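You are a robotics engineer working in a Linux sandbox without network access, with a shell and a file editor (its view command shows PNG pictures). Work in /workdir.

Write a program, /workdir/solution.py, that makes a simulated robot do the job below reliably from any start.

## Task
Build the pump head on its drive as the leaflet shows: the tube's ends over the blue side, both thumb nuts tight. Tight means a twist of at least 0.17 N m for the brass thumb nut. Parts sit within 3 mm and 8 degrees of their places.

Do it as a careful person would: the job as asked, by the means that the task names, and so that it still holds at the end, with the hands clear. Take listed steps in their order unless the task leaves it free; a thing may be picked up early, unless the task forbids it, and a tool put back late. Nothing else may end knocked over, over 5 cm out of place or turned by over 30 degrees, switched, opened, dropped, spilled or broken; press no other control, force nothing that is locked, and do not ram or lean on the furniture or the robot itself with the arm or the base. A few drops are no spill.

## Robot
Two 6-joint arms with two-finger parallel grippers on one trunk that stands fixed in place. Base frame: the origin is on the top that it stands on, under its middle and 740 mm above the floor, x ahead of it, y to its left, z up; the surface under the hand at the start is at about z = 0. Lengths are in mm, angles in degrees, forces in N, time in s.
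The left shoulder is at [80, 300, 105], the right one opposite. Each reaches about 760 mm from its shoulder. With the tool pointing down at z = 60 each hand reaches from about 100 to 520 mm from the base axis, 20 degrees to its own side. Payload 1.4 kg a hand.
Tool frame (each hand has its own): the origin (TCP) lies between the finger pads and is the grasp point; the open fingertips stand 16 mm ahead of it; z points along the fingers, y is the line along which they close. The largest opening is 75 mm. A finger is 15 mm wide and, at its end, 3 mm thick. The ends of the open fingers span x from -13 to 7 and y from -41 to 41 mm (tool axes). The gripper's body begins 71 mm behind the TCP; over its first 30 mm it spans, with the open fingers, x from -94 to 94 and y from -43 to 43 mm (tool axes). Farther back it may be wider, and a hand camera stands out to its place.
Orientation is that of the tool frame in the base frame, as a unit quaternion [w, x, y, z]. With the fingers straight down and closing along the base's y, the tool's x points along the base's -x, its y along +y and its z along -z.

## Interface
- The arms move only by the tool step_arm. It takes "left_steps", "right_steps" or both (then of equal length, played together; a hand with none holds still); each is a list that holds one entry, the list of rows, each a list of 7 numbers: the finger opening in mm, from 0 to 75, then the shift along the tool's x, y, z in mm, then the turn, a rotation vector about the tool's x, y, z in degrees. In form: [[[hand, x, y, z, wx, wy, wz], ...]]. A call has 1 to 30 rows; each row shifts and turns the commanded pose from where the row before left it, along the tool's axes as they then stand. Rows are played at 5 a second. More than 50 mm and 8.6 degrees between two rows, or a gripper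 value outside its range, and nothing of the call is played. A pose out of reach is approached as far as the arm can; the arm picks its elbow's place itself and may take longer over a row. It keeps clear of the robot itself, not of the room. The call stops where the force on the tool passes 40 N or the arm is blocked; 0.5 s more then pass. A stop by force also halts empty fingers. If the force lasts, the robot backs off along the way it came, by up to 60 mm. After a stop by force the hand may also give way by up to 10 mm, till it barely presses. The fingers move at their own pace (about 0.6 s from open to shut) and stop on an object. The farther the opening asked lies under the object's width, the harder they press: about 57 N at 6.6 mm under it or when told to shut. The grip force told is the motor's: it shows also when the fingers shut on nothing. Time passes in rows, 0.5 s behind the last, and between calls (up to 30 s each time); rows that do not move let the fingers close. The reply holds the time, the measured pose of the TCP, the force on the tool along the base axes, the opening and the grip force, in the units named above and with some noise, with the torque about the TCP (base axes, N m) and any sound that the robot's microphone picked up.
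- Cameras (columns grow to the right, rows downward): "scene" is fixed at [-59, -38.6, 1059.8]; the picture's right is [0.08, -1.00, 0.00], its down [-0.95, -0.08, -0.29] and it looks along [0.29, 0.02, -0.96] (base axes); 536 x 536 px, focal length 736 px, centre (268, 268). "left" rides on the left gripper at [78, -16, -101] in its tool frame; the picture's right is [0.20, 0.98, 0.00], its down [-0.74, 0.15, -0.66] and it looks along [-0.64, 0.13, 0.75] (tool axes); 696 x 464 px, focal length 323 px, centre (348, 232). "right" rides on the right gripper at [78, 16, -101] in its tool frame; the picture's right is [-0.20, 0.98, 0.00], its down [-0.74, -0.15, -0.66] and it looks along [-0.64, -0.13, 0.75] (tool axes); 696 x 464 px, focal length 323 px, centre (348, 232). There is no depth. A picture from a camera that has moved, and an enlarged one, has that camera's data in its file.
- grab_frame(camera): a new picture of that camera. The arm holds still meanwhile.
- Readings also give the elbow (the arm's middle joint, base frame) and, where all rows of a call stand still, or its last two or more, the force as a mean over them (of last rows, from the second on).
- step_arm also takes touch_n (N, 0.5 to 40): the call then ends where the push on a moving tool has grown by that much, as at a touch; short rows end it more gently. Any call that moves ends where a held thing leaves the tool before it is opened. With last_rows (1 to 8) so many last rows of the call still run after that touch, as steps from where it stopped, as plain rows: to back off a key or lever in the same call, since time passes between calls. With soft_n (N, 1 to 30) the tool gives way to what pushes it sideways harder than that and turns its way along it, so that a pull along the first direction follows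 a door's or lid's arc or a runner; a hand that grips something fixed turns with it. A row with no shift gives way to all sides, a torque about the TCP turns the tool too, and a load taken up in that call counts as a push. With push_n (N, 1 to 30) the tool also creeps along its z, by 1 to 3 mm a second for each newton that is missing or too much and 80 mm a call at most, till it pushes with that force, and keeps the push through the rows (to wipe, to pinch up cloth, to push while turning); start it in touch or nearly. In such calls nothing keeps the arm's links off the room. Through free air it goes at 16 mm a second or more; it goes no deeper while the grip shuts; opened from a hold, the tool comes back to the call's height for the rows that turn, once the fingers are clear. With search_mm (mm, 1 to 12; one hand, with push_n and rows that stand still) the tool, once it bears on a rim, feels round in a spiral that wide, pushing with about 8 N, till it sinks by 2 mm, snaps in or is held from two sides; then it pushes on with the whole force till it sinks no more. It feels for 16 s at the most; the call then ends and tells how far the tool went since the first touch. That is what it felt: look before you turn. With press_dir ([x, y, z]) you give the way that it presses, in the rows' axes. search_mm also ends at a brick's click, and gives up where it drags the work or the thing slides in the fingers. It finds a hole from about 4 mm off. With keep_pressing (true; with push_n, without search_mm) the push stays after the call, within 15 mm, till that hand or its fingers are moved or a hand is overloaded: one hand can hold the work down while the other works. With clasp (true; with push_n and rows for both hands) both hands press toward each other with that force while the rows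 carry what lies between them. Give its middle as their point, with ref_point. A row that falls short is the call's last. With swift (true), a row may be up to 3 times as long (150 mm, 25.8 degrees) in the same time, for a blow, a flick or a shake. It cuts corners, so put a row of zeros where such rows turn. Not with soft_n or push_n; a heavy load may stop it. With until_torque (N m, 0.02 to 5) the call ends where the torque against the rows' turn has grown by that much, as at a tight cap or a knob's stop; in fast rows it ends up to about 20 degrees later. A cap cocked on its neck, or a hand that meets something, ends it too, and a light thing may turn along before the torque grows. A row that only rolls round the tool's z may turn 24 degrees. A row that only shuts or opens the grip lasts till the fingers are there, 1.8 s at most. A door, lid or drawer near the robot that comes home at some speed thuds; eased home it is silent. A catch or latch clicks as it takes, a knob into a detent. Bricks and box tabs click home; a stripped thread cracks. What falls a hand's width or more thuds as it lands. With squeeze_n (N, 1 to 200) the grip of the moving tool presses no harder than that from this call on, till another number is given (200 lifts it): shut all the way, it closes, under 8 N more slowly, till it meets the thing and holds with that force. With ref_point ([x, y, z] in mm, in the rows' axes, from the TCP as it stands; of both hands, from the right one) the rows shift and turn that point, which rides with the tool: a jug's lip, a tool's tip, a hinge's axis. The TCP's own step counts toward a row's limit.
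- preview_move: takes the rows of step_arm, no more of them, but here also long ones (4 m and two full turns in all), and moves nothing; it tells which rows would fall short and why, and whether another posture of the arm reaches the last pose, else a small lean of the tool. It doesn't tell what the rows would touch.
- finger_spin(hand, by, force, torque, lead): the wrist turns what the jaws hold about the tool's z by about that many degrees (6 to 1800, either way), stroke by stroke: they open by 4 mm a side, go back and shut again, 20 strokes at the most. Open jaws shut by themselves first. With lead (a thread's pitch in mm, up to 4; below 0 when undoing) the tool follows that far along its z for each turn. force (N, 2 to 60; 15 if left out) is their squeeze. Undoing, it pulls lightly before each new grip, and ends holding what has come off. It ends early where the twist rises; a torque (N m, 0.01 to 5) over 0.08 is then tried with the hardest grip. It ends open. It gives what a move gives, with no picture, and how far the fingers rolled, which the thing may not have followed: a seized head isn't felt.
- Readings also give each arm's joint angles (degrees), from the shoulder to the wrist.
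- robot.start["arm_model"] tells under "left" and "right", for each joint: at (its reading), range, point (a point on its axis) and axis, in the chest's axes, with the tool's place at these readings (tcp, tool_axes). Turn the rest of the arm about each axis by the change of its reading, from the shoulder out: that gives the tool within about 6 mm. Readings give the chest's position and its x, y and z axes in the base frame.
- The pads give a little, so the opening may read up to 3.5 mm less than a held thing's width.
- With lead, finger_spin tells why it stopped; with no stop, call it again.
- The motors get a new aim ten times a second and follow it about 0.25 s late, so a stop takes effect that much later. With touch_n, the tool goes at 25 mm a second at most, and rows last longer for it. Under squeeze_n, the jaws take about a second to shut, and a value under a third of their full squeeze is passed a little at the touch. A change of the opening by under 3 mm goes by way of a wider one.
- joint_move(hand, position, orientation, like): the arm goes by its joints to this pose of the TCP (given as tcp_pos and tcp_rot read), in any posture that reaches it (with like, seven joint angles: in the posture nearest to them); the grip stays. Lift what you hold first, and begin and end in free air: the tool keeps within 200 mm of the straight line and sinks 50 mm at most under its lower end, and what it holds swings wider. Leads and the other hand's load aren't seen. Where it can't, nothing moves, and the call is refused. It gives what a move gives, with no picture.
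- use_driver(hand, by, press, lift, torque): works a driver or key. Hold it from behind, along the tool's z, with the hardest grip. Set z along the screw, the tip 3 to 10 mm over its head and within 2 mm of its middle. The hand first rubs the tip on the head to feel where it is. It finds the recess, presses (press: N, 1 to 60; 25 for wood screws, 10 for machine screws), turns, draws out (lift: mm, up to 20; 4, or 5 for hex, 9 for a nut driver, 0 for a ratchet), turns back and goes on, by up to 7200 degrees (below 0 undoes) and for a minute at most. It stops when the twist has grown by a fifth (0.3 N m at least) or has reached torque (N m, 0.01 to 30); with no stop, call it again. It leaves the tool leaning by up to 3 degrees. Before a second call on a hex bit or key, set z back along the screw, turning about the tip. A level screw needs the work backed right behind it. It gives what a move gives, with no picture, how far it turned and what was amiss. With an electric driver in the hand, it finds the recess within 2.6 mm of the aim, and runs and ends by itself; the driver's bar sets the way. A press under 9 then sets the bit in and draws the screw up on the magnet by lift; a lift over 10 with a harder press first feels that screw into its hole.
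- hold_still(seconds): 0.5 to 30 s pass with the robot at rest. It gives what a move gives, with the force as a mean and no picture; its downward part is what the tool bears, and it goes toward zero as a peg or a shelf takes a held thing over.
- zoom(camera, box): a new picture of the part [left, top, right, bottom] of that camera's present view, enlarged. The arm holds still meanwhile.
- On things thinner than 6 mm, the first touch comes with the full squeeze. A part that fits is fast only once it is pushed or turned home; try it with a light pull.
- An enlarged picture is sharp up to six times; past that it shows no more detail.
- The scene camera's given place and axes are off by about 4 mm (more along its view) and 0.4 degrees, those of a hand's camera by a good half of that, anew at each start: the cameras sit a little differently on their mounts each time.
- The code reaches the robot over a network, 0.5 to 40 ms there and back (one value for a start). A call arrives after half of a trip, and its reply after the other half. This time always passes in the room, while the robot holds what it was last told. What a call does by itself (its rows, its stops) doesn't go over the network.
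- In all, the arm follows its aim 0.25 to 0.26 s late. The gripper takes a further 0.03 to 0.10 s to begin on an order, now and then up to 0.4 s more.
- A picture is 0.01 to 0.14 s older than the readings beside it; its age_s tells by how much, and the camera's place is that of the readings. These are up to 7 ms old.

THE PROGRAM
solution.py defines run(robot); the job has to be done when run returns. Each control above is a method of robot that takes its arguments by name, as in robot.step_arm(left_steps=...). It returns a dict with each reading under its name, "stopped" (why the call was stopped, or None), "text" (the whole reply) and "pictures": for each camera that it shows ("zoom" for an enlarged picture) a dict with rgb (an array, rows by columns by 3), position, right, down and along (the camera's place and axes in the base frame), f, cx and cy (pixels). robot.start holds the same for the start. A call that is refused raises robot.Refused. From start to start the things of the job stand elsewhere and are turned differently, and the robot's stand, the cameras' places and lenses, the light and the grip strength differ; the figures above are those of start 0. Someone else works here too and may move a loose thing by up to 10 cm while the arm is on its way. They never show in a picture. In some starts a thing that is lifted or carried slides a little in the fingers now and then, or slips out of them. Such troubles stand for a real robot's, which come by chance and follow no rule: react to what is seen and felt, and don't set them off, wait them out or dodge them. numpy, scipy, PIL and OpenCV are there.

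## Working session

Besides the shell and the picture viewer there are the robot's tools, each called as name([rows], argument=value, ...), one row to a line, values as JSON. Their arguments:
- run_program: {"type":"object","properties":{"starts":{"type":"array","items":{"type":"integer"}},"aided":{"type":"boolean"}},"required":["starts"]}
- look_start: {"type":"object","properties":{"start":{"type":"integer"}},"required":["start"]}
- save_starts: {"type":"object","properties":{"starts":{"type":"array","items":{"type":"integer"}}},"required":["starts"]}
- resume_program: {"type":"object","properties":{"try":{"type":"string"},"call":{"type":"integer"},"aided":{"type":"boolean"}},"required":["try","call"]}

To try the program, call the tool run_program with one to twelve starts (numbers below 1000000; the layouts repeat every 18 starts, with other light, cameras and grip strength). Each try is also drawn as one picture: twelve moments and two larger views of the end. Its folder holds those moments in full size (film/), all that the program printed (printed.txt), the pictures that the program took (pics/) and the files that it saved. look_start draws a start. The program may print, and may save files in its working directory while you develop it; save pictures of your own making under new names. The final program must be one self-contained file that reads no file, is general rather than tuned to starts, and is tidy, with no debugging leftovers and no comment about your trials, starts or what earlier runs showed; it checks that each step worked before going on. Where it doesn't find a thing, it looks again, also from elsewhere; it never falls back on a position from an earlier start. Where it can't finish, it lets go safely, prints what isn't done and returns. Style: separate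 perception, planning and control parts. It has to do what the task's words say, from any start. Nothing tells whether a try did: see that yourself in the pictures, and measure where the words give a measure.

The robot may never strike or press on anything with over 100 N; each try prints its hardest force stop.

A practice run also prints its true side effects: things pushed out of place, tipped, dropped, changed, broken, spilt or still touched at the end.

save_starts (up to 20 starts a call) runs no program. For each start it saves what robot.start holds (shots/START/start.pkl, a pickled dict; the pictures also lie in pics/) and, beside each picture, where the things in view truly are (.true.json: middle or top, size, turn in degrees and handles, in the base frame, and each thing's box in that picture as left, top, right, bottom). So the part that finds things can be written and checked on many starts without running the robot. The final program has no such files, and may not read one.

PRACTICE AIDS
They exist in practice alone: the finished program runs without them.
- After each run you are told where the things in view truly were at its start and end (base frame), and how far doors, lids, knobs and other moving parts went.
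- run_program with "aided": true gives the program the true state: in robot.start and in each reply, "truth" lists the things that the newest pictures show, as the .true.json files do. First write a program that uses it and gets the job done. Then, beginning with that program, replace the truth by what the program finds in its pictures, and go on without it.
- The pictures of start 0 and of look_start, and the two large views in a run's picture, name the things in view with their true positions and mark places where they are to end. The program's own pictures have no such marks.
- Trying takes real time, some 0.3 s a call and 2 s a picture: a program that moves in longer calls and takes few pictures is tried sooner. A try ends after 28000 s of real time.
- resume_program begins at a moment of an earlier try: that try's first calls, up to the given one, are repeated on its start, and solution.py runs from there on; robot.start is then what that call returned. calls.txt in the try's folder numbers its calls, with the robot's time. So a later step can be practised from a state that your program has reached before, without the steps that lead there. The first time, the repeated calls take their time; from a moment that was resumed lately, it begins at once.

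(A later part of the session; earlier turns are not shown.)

```bash
cd /workdir && cat src/g_space.py src/h_plan.py
```

```text
# ---------------------------------------------------------------- planning: free space and paths

MAST = Solid([cylinder(52, 0, 40), cylinder(46, 40, 95),
              np.vstack([around(24, 80), around(30, 650, (-170, 0))])])
ARM_BASES = Solid([piece for y in (-300, 300)
                   for piece in (cylinder(50, 0, 165, (65, y)), block((25, 95), (y - 100, y + 100), (0, 20)))])

# The robot keeps its hands off itself by rough shapes: balls (x, y, z, radius) in tool axes, and round-ended rods.
HAND_BALLS = [(x, side * y, z, radius) for side in (1, -1)
              for x, y, z, radius in ((-1, 36, -1, 18), (-2, 52, -61, 22), (-35, 27, -66, 47), (-77, 44, -74, 32))]
BODY_RODS = [((0, 0, 0), (0, 0, 26), 50), ((9, 0, 80), (-267, 0, 650), 18),
             ((60, 231, 46), (60, 369, 46), 38), ((60, -231, 46), (60, -369, 46), 38)]


def body_gap(kinematics, joints):
    """How far the hand is from where the robot would hold it back, for one posture or a stack of postures."""
    tool, points, _ = kinematics.chain(joints, NO_BIAS)
    balls = np.array(HAND_BALLS + [(83, -19 * kinematics.side, -121, 24)])
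    centres = balls[:, :3] @ tool[..., :3, :3].swapaxes(-1, -2) + tool[..., None, :3, 3]
    gaps = []
    for start, end, radius in BODY_RODS + [(points[..., 1:2, :], points[..., 2:3, :], 40)]:
        along, out = np.subtract(end, start), centres - start
        share = np.clip((out * along).sum(-1, keepdims=True) / (along * along).sum(-1, keepdims=True), 0, 1)
        gaps.append((np.linalg.norm(out - share * along, axis=-1) - radius - balls[:, 3]).min(-1))
    return np.nan_to_num(np.min(gaps, 0), nan=-90.0)


@functools.lru_cache(maxsize=None)
def hand_cloud(opening, side):
    """Points on the hand in tool axes, closer together toward the fingertips."""
    fingers = [finger_pieces(s, opening) for s in (1, -1)]
    return np.vstack([Solid([f[0] for f in fingers]).cloud(4.0), Solid([f[1] for f in fingers]).cloud(8.0),
                      Solid(hand_solid(opening).pieces[2:4] + hand_solid(opening).pieces[6:]
                            + [block((66, 94), (-16 * side - 14, -16 * side + 14), (-118, -86))]).cloud(16.0)])


def arm_solid(kinematics, joints):
    tool, points, _ = kinematics.chain(joints)
    around_joint = block((-45, 45), (-45, 45), (-45, 45))
    links = [np.vstack([a + around_joint, b + around_joint]) for a, b in zip(points[1:4], points[2:5])]
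    return Solid(links + [apply(tool, block((-98, 94), (-64, 64), (-170, -50))), apply(tool, block((-52, 7), (-58, 58), (-50, 16)))])


@functools.lru_cache(maxsize=None)
def fence(low, high):
    """Walls that keep the hands between two values of y."""
    return Solid([block((-600, 1200), ys, (0, 900)) for ys in ((low - 500, low), (high, high + 500))])


def eased(kinematics, tool, margin=3.0, radius=0.0, pivot=(0, 0, 16)):
    """A tool pose leaned out or in just enough to come within reach, and raised by what a load of that radius dips."""
    pivot = apply(tool, pivot)
    axis = np.cross(unit([*(pivot[:2] - kinematics.base), 0]), UP)
    for lean in sorted(range(69, -30, -1), key=abs):
        leaned = shifted(turned(tool, axis * lean, pivot), UP * radius * math.sin(math.radians(abs(lean))))
        if kinematics.margin(kinematics.inverse(leaned)) >= margin:
            return leaned
    return tool


class Space:
    """What one arm must keep clear of: the table, the robot, and the solids given with their poses."""

    def __init__(self, kinematics, obstacles):
        self.kinematics = kinematics
        self.obstacles = [(solid, inv(frame)) for solid, frame in obstacles] + [(MAST, np.eye(4)), (ARM_BASES, np.eye(4))]

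    def wrist_cloud(self, frames):
        """The wrist motor, which stands out from the hand in the plane of the arm."""
        wrist = frames[:, :3, :3] @ self.kinematics.wrist + frames[:, :3, 3]
        across = unit(np.cross(UP, wrist - [*self.kinematics.base, 0]))
        out = unit(np.cross(frames[:, :3, 2], across))
        axes = np.stack([out, across, np.cross(out, across)], 1)
        return wrist[:, None] + block((30, 65, 100), (-32, 0, 32), (-32, 32)) @ axes

    def points(self, frames, opening, load=None):
        frames = np.reshape(frames, (-1, 4, 4))
        cloud = hand_cloud(round(opening), self.kinematics.side)
        cloud = cloud if load is None else np.vstack([cloud, load])
        points = cloud @ frames[:, :3, :3].transpose(0, 2, 1) + frames[:, None, :3, 3]
        return np.concatenate([points, self.wrist_cloud(frames)], 1)

    def clearance(self, frames, opening, load=None):
        """For each tool pose, the least distance of the hand (and the load's points) from anything."""
        points = self.points(frames, opening, load)
        gaps = [solid.distance(apply(back, points)).min(-1) for solid, back in self.obstacles]
        return np.min(gaps + [points[..., 2].min(1)], 0)

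    def crowding(self, frame, opening, rise, floor):
        """A cost for coming down onto a tool pose, which grows with everything that the hand passes closely."""
        points = self.points([shifted(frame, UP * z) for z in (0, rise / 2, rise)], opening).reshape(-1, 3)
        gaps = np.concatenate([solid.gaps(apply(back, points), 14.0) for solid, back in self.obstacles]
                              + [[min(points[:, 2].min() - floor, 14.0)]])
        return ((14 - gaps) ** 3 / 1000).sum() + 10 * np.maximum(0.5 - gaps, 0).max()

    def hidden(self, points, eye):
        """The share of the points that the obstacles hide from the eye."""
        return screened(points, eye, [(solid, inv(back), -1.0) for solid, back in self.obstacles]).mean()

    def room(self, points, reach):
        """How far each point is from the nearest obstacle."""
        return np.min([solid.distance(apply(back, points), reach) for solid, back in self.obstacles], 0)

    def route(self, start, goal, opening, load=None, wanted=25.0):
        """Joint angles along a way from start to goal, over cruising postures where the straight way is too tight."""
        def cruise(joints, lift):
            return np.array([joints[0], lift, 82 - lift * 0.75, 80, 90, joints[5]])

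        def raised(joints, by):
            return np.minimum(joints + [0, -by * 0.3, -by * 0.7, by * 0.4, 0, 0], np.maximum(joints, self.top))

        options = [[]] + [[raised(start, by), raised(goal, by)] for by in (10, 20)]
        for lift in (0, -25):
            a, b = cruise(start, lift), cruise(goal, lift)
            options += [[a], [b], [a, b], [raised(start, 12), a, b, raised(goal, 12)]]
        best = None
        for stops in options:
            path = self.joined([start, *stops, goal])
            frames = self.kinematics.forward(path)
            gaps = np.minimum(self.clearance(frames, opening, load), body_gap(self.kinematics, path) + 15)
            run = np.concatenate([[0], np.cumsum(np.linalg.norm(np.diff(frames[:, :3, 3], axis=0), axis=1))])
            needed = np.minimum(wanted, np.minimum(gaps[0] + 0.3 * run, gaps[-1] + 0.3 * (run[-1] - run)) - 3)
            lack = (needed - gaps).max()
            if best is None or lack < best[0]:
                best = lack, [start, *stops, goal]
            if lack <= 0:
                break
        return best

    @property
    def top(self):
        return self.kinematics.limits[:, 1] - 3

    @staticmethod
    def joined(stops, step=3.0):
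        legs = [np.linspace(a, b, int(np.abs(b - a).max() / step) + 2)[1:] for a, b in zip(stops, stops[1:])]
        return np.vstack([stops[0], *legs])


# ---------------------------------------------------------------- planning: grasps and seats

class Grip:
    """How a kind of part is held: its width between the fingers, and tool poses in its frame, each with a cost.

    A part with a drop is let go that far over its seat, where the fingers would otherwise meet something.
    """

    def __init__(self, width, grasps, costs, drop=0.0):
        self.width, self.grasps, self.costs, self.drop = width, np.array(grasps), np.array(costs), drop
        self.opening, self.let_go = min(width + 14, 75.0), width + 8


ALL_ROUND = [((0, 0), heading) for heading in range(0, 360, 10)]
TRACK_WALL = [(around(38.5, 0, start=angle, end=angle, count=1)[0, :2], angle + side)
              for angle in range(40, 141, 10) for side in (-90, 90)]


def grip_from_above(width, tips, spots=ALL_ROUND, lean_cost=0.1, drop=0.0):
    """Grasps at spots, each a place and a heading, with the fingertips so high on the part."""
    grasps, costs = [], []
    for (place, heading), lean in itertools.product(spots, range(-20, 31, 5)):
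        turn = tool_down(heading, lean)
        dip = min((turn @ [x, 0, 4])[2] for x in (-4.5, 7))
        grasps.append(pose(np.array([*place, tips - dip]) - turn @ [0, 0, 12], turn))
        costs.append(lean_cost * abs(lean))
    return Grip(width, grasps, costs, drop)


def grip_lying(width, height):
    """Grasps across a round part that lies with its x down, leaning toward its top as far as the table allows."""
    turns = [tool_down(0, 65), tool_down(0, 70), tool_down(180, -55), tool_down(180, -62)]
    return Grip(width, [pose(UP * height - turn @ [1, 0, 12], turn) for turn in turns], [0, 1, 0, 1])


GRIPS = {ROTOR: grip_from_above(50, 1.5), ROLLER: grip_from_above(19, 4.0), DISC: grip_from_above(50, 1.2),
         TRACK: grip_from_above(12, 25.0, TRACK_WALL, drop=3.5), COVER: grip_from_above(20, 10.0),
         NUT: grip_from_above(24.5, 4.5, lean_cost=0.2)}
LYING_GRIPS = {ROLLER: grip_lying(19, 8.0), NUT: grip_lying(24.5, 9.5)}
TWIST = grip_from_above(24.5, 6.0, ALL_ROUND[:1], lean_cost=0.2)


def grip_for(part):
    return LYING_GRIPS[part.model] if part.lying and part.model in LYING_GRIPS else GRIPS[part.model]


def reach_cost(kinematics, tools, rise):
    """A cost for working at tool poses and so far above them: infinite out of reach, small well inside it."""
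    joints = np.array([kinematics.inverse(shifted(tools, UP * z)) for z in (0, rise, rise + 40)])
    margin, gap = kinematics.margin(joints[:2]).min(0), body_gap(kinematics, joints)
    gap = np.where(np.isnan(joints[2, ..., 2]), gap[:2].min(0), gap.min(0))
    cost = (np.maximum(9 - margin, 0) ** 2 + np.maximum(20 - gap, 0) ** 2) / 25
    cost += (np.maximum(55 - joints[0, ..., 2], 0) / 10) ** 2 + np.abs(joints[0, ..., 5]) / 200
    return np.where((margin > 2.0) & (gap > -3.0), cost, np.inf)


class Seat:
    """Where a part belongs on the thing that carries it; the entry is how far above that it first touches."""

    def __init__(self, model, carrier, offset, entry):
        self.model, self.carrier, self.offset, self.entry = model, carrier, offset, entry
        self.turns = np.arange(0, 360, model.period or 15)

    def frame(self, turn=0.0):
        return self.carrier.frame @ pose(self.offset, yaw=turn)

    def tools(self, grasps):
        """The tool's pose for each of the grasps and each of the seat's turns."""
        return np.array([self.frame(turn) @ grasps for turn in self.turns]).swapaxes(0, 1)

    def costs(self, kinematics, tools):
        return reach_cost(kinematics, tools, self.entry + 6)

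    def entered(self, place):
        """Whether a part that is so placed in the seat's frame has got past the first touch."""
        return place[2, 3] < self.entry - 2.5

    def holds(self, frame):
        """Whether a part at that pose sits in the seat."""
        place = inv(self.frame()) @ frame
        turned_by = abs(wrap(yaw_of(place), self.model.period)) if self.model.period > 20 else 0
        return np.hypot(*place[:2, 3]) < 2.5 and place[2, 3] < 2.2 and tilt_of(place) < 5 and turned_by < 8


class Thread(Seat):
    """A nut's seat. Its turns run clockwise, and a turn is the better the longer a stroke can go on from it."""

    STEP, STROKE = 7.5, 20

    def __init__(self, carrier, stud):
        super().__init__(NUT, carrier, (*stud, DECK + 39), 7)
        self.turns = np.arange(0, -360, -self.STEP)

    def entered(self, place):
        aside = np.hypot(*place[:2, 3])
        return aside < 2.3 and place[2, 3] < self.entry - 0.8 - 4 * max(aside - 1.3, 0)

    def centres(self, frame):
        place = inv(self.frame()) @ frame
        return np.hypot(*place[:2, 3]) < 3 and place[2, 3] < self.entry + 2 and tilt_of(place) < 12

    def costs(self, kinematics, tools):
        costs = super().costs(kinematics, tools)
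        ahead = np.array([np.roll(costs, -i, 1) for i in range(self.STROKE + 1)])
        within = np.logical_and.accumulate(ahead < np.inf)
        steps = within.sum(0) - 1
        strain = np.where(within, ahead, 0).sum(0) / np.maximum(steps, 1)
        return np.where(steps >= 6, costs + strain + 120 / np.maximum(steps, 1) - 120 / self.STROKE, np.inf)


class Spot(Seat):
    """A free place on the table. A part that is held at too steep a lean is left there to tip upright."""

    def __init__(self, model, place):
        super().__init__(model, Thing(None, pose(place)), (0, 0, 0), 10)
        self.turns = np.arange(0, 360, 15)

    def tools(self, grasps):
        middle, limited = UP * self.model.height / 2, []
        for grasp in grasps:
            lean = math.degrees(math.atan2(-grasp[2, 0], -grasp[2, 2]))
            excess = lean - np.clip(lean, -25, 36)
            dip = self.model.radius * abs(math.sin(math.radians(excess))) - middle[2] * (1 - math.cos(math.radians(excess)))
            limited.append(shifted(turned(grasp, grasp[:3, 1] * excess, middle), UP * dip))
        return super().tools(np.array(limited))


class Planner:
    """Chooses how one arm takes a part and brings it to its seat, shying from tool poses at which it has failed."""

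    def __init__(self, space, eye, failures, part, grip):
        self.space, self.kinematics, self.eye, self.failures = space, space.kinematics, eye, failures
        self.part, self.grip = part, grip

    def doubt(self, tool):
        return sum(6 * math.exp(-(((tool - failed) * [2, 2, 2, 0.025]) ** 2).sum()) for failed in self.failures)

    def pick_cost(self, tool):
        part = self.part
        seen = apply(part.frame, part.model.cloud[::3])
        hidden = self.space.hidden(seen, apply(shifted(tool, UP * 30), self.eye))
        return self.space.crowding(tool, self.grip.opening, 40, part.corners[:, 2].min()) + 12 * hidden + self.doubt(tool)

    def seat_cost(self, tool, seat):
        last = shifted(tool, UP * self.grip.drop)
        return self.space.crowding(last, self.grip.let_go, max(seat.entry + 8, 20), 0.0) + self.doubt(tool)

    def choose(self, seat, near=None):
        """The cheapest grasp as (cost, grasp); near is a tool pose that it should stay close to."""
        picks, places = self.part.frame @ self.grip.grasps, seat.tools(self.grip.grasps)
        costs = (self.grip.costs + reach_cost(self.kinematics, picks, 15))[:, None] + seat.costs(self.kinematics, places)
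        if near is not None:
            costs += np.linalg.norm(picks[:, :3, :3] - near[:3, :3], axis=(1, 2))[:, None] * 2
        at_pick, at_seat, best = {}, {}, (np.inf, None)
        for i, j in zip(*np.unravel_index(np.argsort(costs, None), costs.shape)):
            least = min(at_pick.values(), default=0), min(at_seat.values(), default=0)
            if costs[i, j] + (sum(least) if len(at_pick) > 12 else 0) >= best[0]:
                break
            if i not in at_pick:
                at_pick[i] = self.pick_cost(picks[i])
            if costs[i, j] + at_pick[i] + least[1] < best[0]:
                key = tuple(np.round(places[i, j, :3].ravel() * ([8, 8, 8, 0.3] * 3)))
                if key not in at_seat:
                    at_seat[key] = self.seat_cost(places[i, j], seat)
                best = min(best, (costs[i, j] + at_pick[i] + at_seat[key], self.grip.grasps[i]), key=first)
        return best

    def turn_for(self, seat, grasp):
        """The number of the best of the seat's turns for a grasp, with its cost."""
        tools = seat.tools(grasp[None])
        costs = [cost + self.seat_cost(tool, seat) if cost < np.inf else cost
                 for tool, cost in zip(tools[0], seat.costs(self.kinematics, tools)[0])]
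        return int(np.argmin(costs)), min(costs)

    def onward_costs(self, spot, seat):
        """For each turn in which the part may be left on a spot, a cost for reaching it there and then its seat."""
        grasps = self.grip.grasps
        later = self.grip.costs + seat.costs(self.kinematics, seat.tools(grasps)).min(1)
        return (reach_cost(self.kinematics, spot.tools(grasps), 15) + later[:, None]).min(0)

    def stroke(self, thread, start, step=Thread.STEP):
        """Tool poses from a start clockwise round a stud, as far as the arm reaches and the hand is free."""
        tools = np.array([turned(start, UP * -step * i, thread.frame()[:3, 3]) for i in range(thread.STROKE + 1)])
        free = self.kinematics.margin(self.kinematics.inverse(tools)) > 1.0
        free &= self.space.clearance(shifted(tools, UP * 5), self.grip.opening) > 2.0
        return tools[:max(np.logical_and.accumulate(free).sum(), 3)]

    def twisting_grasp(self, thread):
        """The tool's pose in a thread's frame from which the best stroke begins, as (cost, grasp)."""
        options = [(*self.turn_for(thread, grasp), cost, grasp) for grasp, cost in zip(TWIST.grasps, TWIST.costs)]
        turn, cost, extra, grasp = min(options, key=lambda option: option[1] + option[2])
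        return cost + extra, pose(yaw=thread.turns[turn]) @ grasp


def free_spots(space, model, bases, clutter, count=3):
    """Places on the table with room for a part, handy for the arms that stand at the bases, the best first."""
    grid = table_grid((20, 480), (-420, 421), 15.0, 3.0).reshape(-1, 3)
    room = space.room(grid, model.radius + 60)
    if len(clutter):
        room = np.minimum(room, KDTree(clutter[:, :2]).query(grid[:, :2])[0])
    merit = np.where(room > model.radius + 4, np.minimum(room - model.radius, 45), -np.inf) - np.abs(grid[:, 1]) / 20
    for base in bases:
        merit -= 10 * ((np.linalg.norm(grid[:, :2] - base, axis=1) - 300) / 110) ** 4
    spots = []
    while len(spots) < count and merit.max() > -np.inf:
        place = grid[merit.argmax()]
        spots.append(Spot(model, place * [1, 1, 0]))
        merit[np.linalg.norm(grid - place, axis=1) < 70] = -np.inf
    return spots


# ---------------------------------------------------------------- planning: where to look

LOOKOUTS = [np.array([swing, *shape, 90.0, roll]) for swing in (-10, 15, 40, 65, 90)
            for shape in ((0, 95, 85), (20, 68, 85)) for roll in (-105, -55, 0, 55, 105)]


class Search:
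    """Keeps count of how likely each part of the table is to hold a missing thing of each kind."""

    def __init__(self, models):
        self.points = table_grid((-20, 540), (-560, 561), 20.0, 15.0).reshape(-1, 3)
        self.chance = {model: np.ones(len(self.points)) for model in models}
        self.looks = []

    def suspect(self, thing, spread, weight):
        if thing.model in self.chance:
            bell = np.exp(-((self.points - thing.middle)[:, :2] ** 2).sum(1) / 2 / spread ** 2) + 1e-9
            self.chance[thing.model] += weight * bell / bell.sum()

    def sight(self, view, screens):
        """Which points a view shows well, and from another side than the earlier looks did."""
        shown = in_sight(view, self.points, 0.1 * view.f) & ~screened(self.points, view.eye, screens, 18.0)
        for frame, seen in self.looks:
            if np.abs(frame - view.frame).max() < 30:
                shown &= ~seen
        return shown

    def gain(self, view, screens, models):
        seen = self.sight(view, screens)
        return sum(self.chance[model][seen].sum() / self.chance[model].sum() for model in models)

    def note(self, view, screens):
        seen = self.sight(view, screens)
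        self.looks.append((view.frame, seen))
        for chance in self.chance.values():
            chance[seen] *= 0.15
```

```bash
cd /workdir && cat src/k_arm.py; cat src/z_job.py
```

```text
# ---------------------------------------------------------------- control: one arm

class Setback(Exception):
    """A step did not work; the job looks again and tries anew."""


class Arm:
    """Moves one arm to true tool poses, making up for the friction and the bias of its joints."""

    FRICTION = np.array([0.25, 0.7, 0.7, 0.35, 0.35, 0.3])
    BIAS_SPREAD = np.array([3.0] * 6 + [4.0] * 3)
    SIDES = np.array([1, 1, 1, -1, 1, 1])
    SHOULDER, TRIMMING = np.eye(6)[1], [0, 1, 3, 5]

    def __init__(self, robot, hand):
        self.robot, self.hand = robot, hand
        model = robot.start["arm_model"][hand], np.array(robot.start["chest position"])
        self.as_read, self.kinematics = Kinematics(*model), Kinematics(*model)
        self.opening = 75.0
        self.read(robot.start)
        self.aim = self.joints
        self.lag, self.way = np.zeros(6), np.zeros(6)

    def read(self, reply):
        w, *xyz = reply[self.hand + "_tcp_rot"]
        joints = self.as_read.inverse(pose(reply[self.hand + "_tcp_pos"], Rotation.from_quat([*xyz, w]).as_matrix()))
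        told = np.delete(reply[self.hand + "_joint angles"], 2)
        self.joints = joints if np.abs(joints - told).max() < 1.0 else told
        self.width = reply[self.hand + "_grip_width"]
        self.reply = reply
        if reply["stopped"]:
            self.aim = self.joints
        return reply["stopped"]

    @property
    def tool(self):
        return self.kinematics.forward(self.joints)

    @property
    def screen(self):
        return hand_solid(round(self.width)), self.tool, 1.2

    def correct(self, true_tool):
        """Takes the likeliest bias with which the present readings mean this pose."""
        for _ in range(3):
            miss = np.concatenate([true_tool[:3, 3] - self.tool[:3, 3], rotvec(true_tool @ inv(self.tool))])
            slope = np.hstack([self.kinematics.jacobian(self.joints), np.eye(6, 3)])
            gain = (slope * self.BIAS_SPREAD ** 2).T
            self.kinematics.bias = gain @ np.linalg.solve(slope @ gain + 1e-3 * np.eye(6), miss + slope @ self.kinematics.bias)

    def posture(self, tool):
        joints = self.kinematics.inverse(tool)
        if self.kinematics.margin(joints) < -2.0:
            raise Setback("a pose is out of reach")
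        return joints

    def play(self, postures, openings=None, **options):
        """Plays one row for each posture; gives why the arm stopped early, or None."""
        postures = np.clip(postures, *(self.as_read.limits + [0.3, -0.3]).T)
        rows = [(joints, opening) for a, b, opening in zip([self.aim, *postures], postures, openings or itertools.repeat(self.opening))
                for joints in self.rows_through([a, b], 48.0, 8.4)]
        for start in range(0, len(rows), 30):
            steps = []
            for joints, self.opening in rows[start:start + 30]:
                step = inv(self.as_read.forward(self.aim)) @ self.as_read.forward(joints)
                steps.append([float(v) for v in (self.opening, *step[:3, 3], *rotvec(step))])
                self.aim = joints
            if self.read(self.robot.step_arm(**{self.hand + "_steps": [steps]}, **options)):
                return self.reply["stopped"]
        return None

    def rows_through(self, stops, shift=40.0, turn=8.0):
        """Postures along straight lines in joint space, with the tool at most so far apart."""
        rows = []
        for a, b in zip(stops, stops[1:]):
            probe = [self.as_read.forward(q) for q in np.linspace(a, b, 13)]
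            steps = [inv(p) @ q for p, q in zip(probe, probe[1:])]
            longest = max(max(np.linalg.norm(s[:3, 3]) / shift, np.linalg.norm(rotvec(s)) / turn) for s in steps)
            rows += list(np.linspace(a, b, math.ceil(12 * longest + 1e-6) + 1)[1:])
        return rows

    def jump(self, joints):
        """Goes by the joints to a posture, which also makes the commanded pose known again."""
        self.aim = np.clip(joints, *(self.as_read.limits + [1.0, -1.0]).T)
        frame = self.as_read.forward(self.aim)
        x, y, z, w = Rotation.from_matrix(frame[:3, :3]).as_quat().tolist()
        try:
            self.read(self.robot.joint_move(hand=self.hand, position=frame[:3, 3].tolist(), orientation=[w, x, y, z],
                                            like=np.insert(self.aim, 2, 0).tolist()))
        except self.robot.Refused as refusal:
            self.aim = self.joints
            raise Setback(f"the {self.hand} arm cannot go there: {refusal}") from None

    def follow(self, stops):
        """Goes through free air along postures."""
        rows = self.rows_through([self.aim, *stops])
        self.way = np.zeros(6)
        if self.play(rows + rows[-1:]):
            raise Setback(f"the {self.hand} arm was stopped on its way: {self.reply['stopped']}")
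        if np.abs(self.joints - stops[-1]).max() > 4.0:
            self.jump(stops[-1])

    def grip(self, opening, **options):
        return self.play([self.aim] * 2, [opening] * 2, **options)

    def line_to(self, goal, step):
        """Rows that take the tool straight from its aim to a pose, leading by the lag."""
        start = self.kinematics.forward(self.aim - self.lag)
        shift, turn = goal[:3, 3] - start[:3, 3], rotvec(goal @ inv(start))
        count = math.ceil(max(np.linalg.norm(shift) / step, np.linalg.norm(turn) / 4.0) + 1e-6)
        frames = [shifted(turned(start, turn * s, start[:3, 3]), shift * s) for s in np.arange(1, count + 1) / count]
        return [self.posture(eased(self.kinematics, frame, margin=-1.0)) + self.lag for frame in frames]

    def slide(self, goal, step=4.0, **options):
        rows = self.line_to(goal, step)
        self.way = np.zeros(6)
        return self.play(rows + rows[-1:], **options)

    def relax(self):
        """Takes back the command to where the arm is, so that it presses no more."""
        self.lag, self.way = np.zeros(6), np.zeros(6)
        rows = self.rows_through([self.aim, self.joints])
        self.play(rows + rows[-1:])

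    def approach(self, aim, chosen):
        """Backs the chosen joints off and brings them to an aim, each always from the same side."""
        friction = np.maximum(self.FRICTION, self.SHOULDER * np.minimum(self.lag, 1.4))
        before = aim - chosen * self.way * (2 * friction + 0.3)
        if self.play(self.rows_through([self.aim, before], 15.0, 5.0) + [before, (before + aim) / 2, aim, aim]):
            raise Setback(f"the {self.hand} arm met something: {self.reply['stopped']}")

    def settle(self, goal, tolerance, tries, point=(0, 0, 16), radius=0.0):
        """Brings a point of the tool onto its goal, and trims each way of missing it with one joint alone."""
        target = self.posture(goal)
        if not self.way.any() or np.abs(self.joints - target).max() > 1.2:
            self.lag, self.way = (self.lag if self.way.any() else self.SIDES * self.FRICTION), self.SIDES
            self.approach(target + self.lag, np.ones(6))
        for _ in range(tries):
            slope = self.kinematics.jacobian(self.joints)
            slope[:3] += np.radians(np.cross(slope[3:].T, self.tool[:3, :3] @ point)).T
            slope = slope[np.ix_([0, 1, 2, 5], self.TRIMMING)]
            miss = [*(apply(goal, point) - apply(self.tool, point)), rotvec(goal @ inv(self.tool))[2]]
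            change = np.linalg.solve(slope, miss)
            wrong = np.abs(change) * np.linalg.norm(slope * [[1], [1], [0.25], [math.radians(radius)]], axis=0) > tolerance
            if not wrong.any():
                break
            chosen, step = np.zeros(6), np.zeros(6)
            chosen[self.TRIMMING], step[self.TRIMMING] = wrong, change * wrong
            self.approach(self.aim + 0.8 * step, chosen)
        self.lag = self.aim - self.joints

    def dip(self, depth):
        """Lowers the tool by the shoulder alone, so that the other joints stay exactly as they are."""
        step = self.SHOULDER / -self.kinematics.jacobian(self.joints)[2, 1]
        start = np.where(step, np.maximum(self.aim, self.joints + self.FRICTION), self.aim)
        self.lag, goal = start - self.joints, self.tool[2, 3] - depth
        stopped = self.play([start + step * depth * share for share in (0.2, 0.4, 0.6, 0.8, 1, 1)])
        short = self.tool[2, 3] - goal
        if short > 2.5 and not stopped:
            self.play([self.aim + step * min(short, 8) * share for share in (0.5, 1, 1)])

    def lower(self, goal):
        """Slides down to a pose; gives how far the tool stays above it."""
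        if not self.slide(goal) and self.tool[2, 3] - goal[2, 3] > 2.0:
            self.dip(min(self.tool[2, 3] - goal[2, 3], 6))
        return self.tool[2, 3] - goal[2, 3]


# ---------------------------------------------------------------- control: the job

class Job:
    """Builds the pump head in the leaflet's order, and tries each step anew after a setback."""

    ATTEMPTS, LOOKS, DETOUR = 7, 16, 8.0

    def __init__(self, robot):
        self.bench = Bench()
        self.scene = Camera(robot, "scene")
        self.workers = left, right = [Worker(robot, hand, self.bench) for hand in HANDS]
        left.other, right.other = right, left

    # -- finding things

    def screens(self, worker=None, joints=None):
        """The robot as the scene camera sees it, or as a worker's camera does from a posture."""
        screens = [(MAST, np.eye(4), 0.0), (ARM_BASES, np.eye(4), 0.0)]
        screens += [(arm_solid(w.arm.kinematics, w.arm.joints), np.eye(4), -15.0) for w in self.workers if w is not worker]
        return screens + ([(hand_solid(75), worker.arm.kinematics.forward(joints), 2.0)] if worker else [])

    def lookouts(self):
        """Each way of looking at the table, as a worker (none for the scene camera), a posture and a view."""
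        yield None, None, self.scene.lens
        for worker in self.workers:
            space = worker.space(other_at=worker.PARKED)
            for joints in LOOKOUTS:
                tool = worker.arm.kinematics.forward(joints)
                if space.clearance(tool, 75)[0] > 25 and body_gap(worker.arm.kinematics, joints) > 15:
                    yield worker, joints, worker.camera.lens_at(tool @ worker.camera.mount)

    def search(self, counts, looks):
        """Looks over the table, each time from where most is left to see, till so many things of each kind are known.

        Gives the doubtful things that were seen.
        """
        search, doubtful = Search(counts), []
        for thing in self.bench.lost:
            search.suspect(thing, 80, 20000)
        for _ in range(looks):
            wanted = [model for model, count in counts.items() if len(self.bench.all(model)) < count]
            if not wanted:
                break
            tall = self.bench.tall
            worker, joints, _ = max(self.lookouts(), key=lambda way: search.gain(way[2], self.screens(*way[:2]) + tall, wanted))
            if worker:
                worker.other.park()
                worker.travel(joints, 75.0)
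                if not worker.camera.mount_score:
                    worker.camera.calibrate()
            view, screens = (worker.camera if worker else self.scene).mosaic(), self.screens(worker, worker and worker.arm.joints)
            found, unsure = scan(view, self.bench.things, screens, self.bench.shunned)
            for thing in found:
                self.bench.add(thing)
            search.note(view, screens + self.bench.tall)
            for thing in unsure:
                search.suspect(thing, 20, 500)
            doubtful += unsure
        return doubtful

    def find(self, model):
        """The loose things of a kind. If none is known they are looked for, and at last the likeliest is taken on trust."""
        if not self.bench.loose(model):
            doubtful = self.search({model: len(self.bench.all(model)) + 1}, self.LOOKS)
            doubtful = [thing for thing in doubtful if thing.model is model]
            if doubtful and not self.bench.loose(model):
                self.bench.add(max(doubtful, key=lambda thing: sum(map(thing.repeats, doubtful))))
        if not self.bench.loose(model):
            self.bench.not_there.clear()
            raise Setback(f"no {model.name} can be found")
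        return self.bench.loose(model)

    def locate_drive(self):
        """Measures the drive anew with the scene camera; a bare drive that is not nearby is looked for everywhere."""
        self.withdraw()
        drive, (model, track) = self.find(DRIVE)[0], self.bench.drive_looks
        view = self.scene.close_up(drive.corners, 110)
        poses = variants(drive.frame, view, range(-40, 41, 4))
        fit = examine(view, model, poses, 110, self.screens() + self.bench.screens(drive, *track))
        if fit.score > CLUES[DRIVE].sure:
            self.bench.move(drive, fit.frame)
        elif not any(thing.mounted for thing in self.bench.things):
            self.bench.lose(drive)
            self.bench.not_there.pop()
            self.find(DRIVE)

    # -- choosing

    def spots(self, part, workers):
        clutter = TableMap(self.scene.whole(), self.screens() + [part.screen]).clutter()
        space = workers[0].space(part, other_at=Worker.PARKED)
        return free_spots(space, part.model, [worker.arm.kinematics.base for worker in workers], clutter)

    def detours(self, part, seat):
        """Ways of bringing a part to its seat by a free spot, as (cost, worker, part, spot)."""
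        for taker, builder in itertools.product(self.workers, repeat=2):
            if reach_cost(taker.arm.kinematics, part.frame @ grip_for(part).grasps, 15).min() == np.inf:
                continue
            if seat.costs(builder.arm.kinematics, seat.tools(GRIPS[part.model].grasps)).min() == np.inf:
                continue
            for spot in self.spots(part, (taker, builder)):
                onward = builder.planner(Thing(part.model, spot.frame()), part).onward_costs(spot, seat)
                spot.turns = spot.turns[onward < onward.min() + 1.0]
                cost, grasp = taker.planner(part).choose(spot) if len(spot.turns) else (np.inf, None)
                if grasp is not None:
                    turn = spot.turns[taker.planner(part).turn_for(spot, grasp)[0]]
                    cost += builder.planner(Thing(part.model, spot.frame(turn)), part).choose(seat)[0]
                    yield cost + self.DETOUR, taker, part, spot

    def plan(self, seat):
        """The cheapest next move toward filling a seat, as a worker, a part and where it is to go."""
        parts = self.find(seat.model)
        plans = [(worker.planner(part).choose(seat)[0], worker, part, seat)
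                 for part in parts if not part.lying for worker in self.workers]
        if min(map(first, plans), default=np.inf) > self.DETOUR + 6:
            plans += [plan for part in parts for plan in self.detours(part, seat)]
        cost, *plan = min(plans, key=first, default=[np.inf])
        if cost == np.inf:
            for part in parts:
                self.bench.lose(part, times=2)
            raise Setback(f"the {seat.model.name} is out of reach")
        return plan

    # -- doing

    def call(self, worker):
        """Makes a worker ready: the other one out of the way, and its own bias known."""
        worker.other.park()
        if worker.drive_bias is None and worker.meet_drive() > 28:
            self.locate_drive()
            worker.meet_drive()
        worker.arm.kinematics.bias = worker.drive_bias

    def fetch(self, seat):
        """Gets a part for the seat into a hand that can put it there; gives that worker."""
        for _ in range(4):
            worker, part, place = self.plan(seat)
            self.call(worker)
            worker.pick(part, place)
            if place is seat:
                return worker
            worker.put_down([place])
        raise Setback(f"the {seat.model.name} cannot be brought to its seat")

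    def mount(self, seat):
        self.fetch(seat).insert(seat)

    def fasten(self, thread):
        nuts = [nut for nut in self.bench.all(NUT) if nut.mounted and thread.centres(nut.frame)]
        if not nuts:
            worker = self.fetch(thread)
            nuts = [worker.held]
            worker.start_nut(thread)
        worker = min(self.workers, key=lambda worker: worker.planner(nuts[0]).twisting_grasp(thread)[0])
        self.call(worker)
        worker.tighten(nuts[0], thread)

    def recover(self):
        """Frees the hands after a setback."""
        for worker in self.workers:
            worker.get_clear()
        for worker in self.workers:
            if worker.held is not None:
                worker.put_down(self.spots(worker.held, [worker]))

    def steps(self):
        """The leaflet's steps, each as a name, an action and a seat."""
        drive = self.bench.drive
        yield "rotor", self.mount, Seat(ROTOR, drive, (0, 0, DECK), 8)
        rotor = self.bench.all(ROTOR)[0]
        for pin in PINS:
            yield "rollers", self.mount, Seat(ROLLER, rotor, (*pin, 8), 23)
        yield "disc", self.mount, Seat(DISC, rotor, (0, 0, 24), 7)
        yield "track", self.mount, Seat(TRACK, drive, (0, 0, DECK), 46)
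        yield "cover", self.mount, Seat(COVER, drive, (0, 0, DECK + 34), 12)
        for stud in STUDS + STUDS[:1]:
            yield "nuts", self.fasten, Thread(drive, stud)

    def insist(self, action, *arguments, anew=True):
        """Does an action; after a setback frees the hands, takes its bearings anew and does it again."""
        for attempt in range(self.ATTEMPTS):
            try:
                if attempt:
                    self.recover()
                if attempt and anew:
                    self.locate_drive()
                    for worker in self.workers:
                        worker.drive_bias = None
                return action(*arguments)
            except Setback as setback:
                trouble = setback
        raise trouble

    def survey(self):
        for worker in self.workers:
            worker.arm.jump(worker.PARKED)
        self.search({LEAFLET: 1, DRIVE: 1, **{model: CLUES[model].count for model in PARTS}}, 7)
        self.find(DRIVE)

    def withdraw(self):
        for worker in self.workers:
            worker.park()

    def finish(self):
        self.recover()
        self.withdraw()

    def run(self):
        name = "survey"
        try:
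            self.insist(self.survey)
            for name, action, seat in self.steps():
                self.insist(action, seat)
        except Setback as setback:
            print(f"Not done: {name} and all after it, because {setback}.")
        try:
            self.insist(self.finish, anew=False)
        except Setback as setback:
            print(f"The hands are not parked, because {setback}.")


def run(robot):
    Job(robot).run()
```

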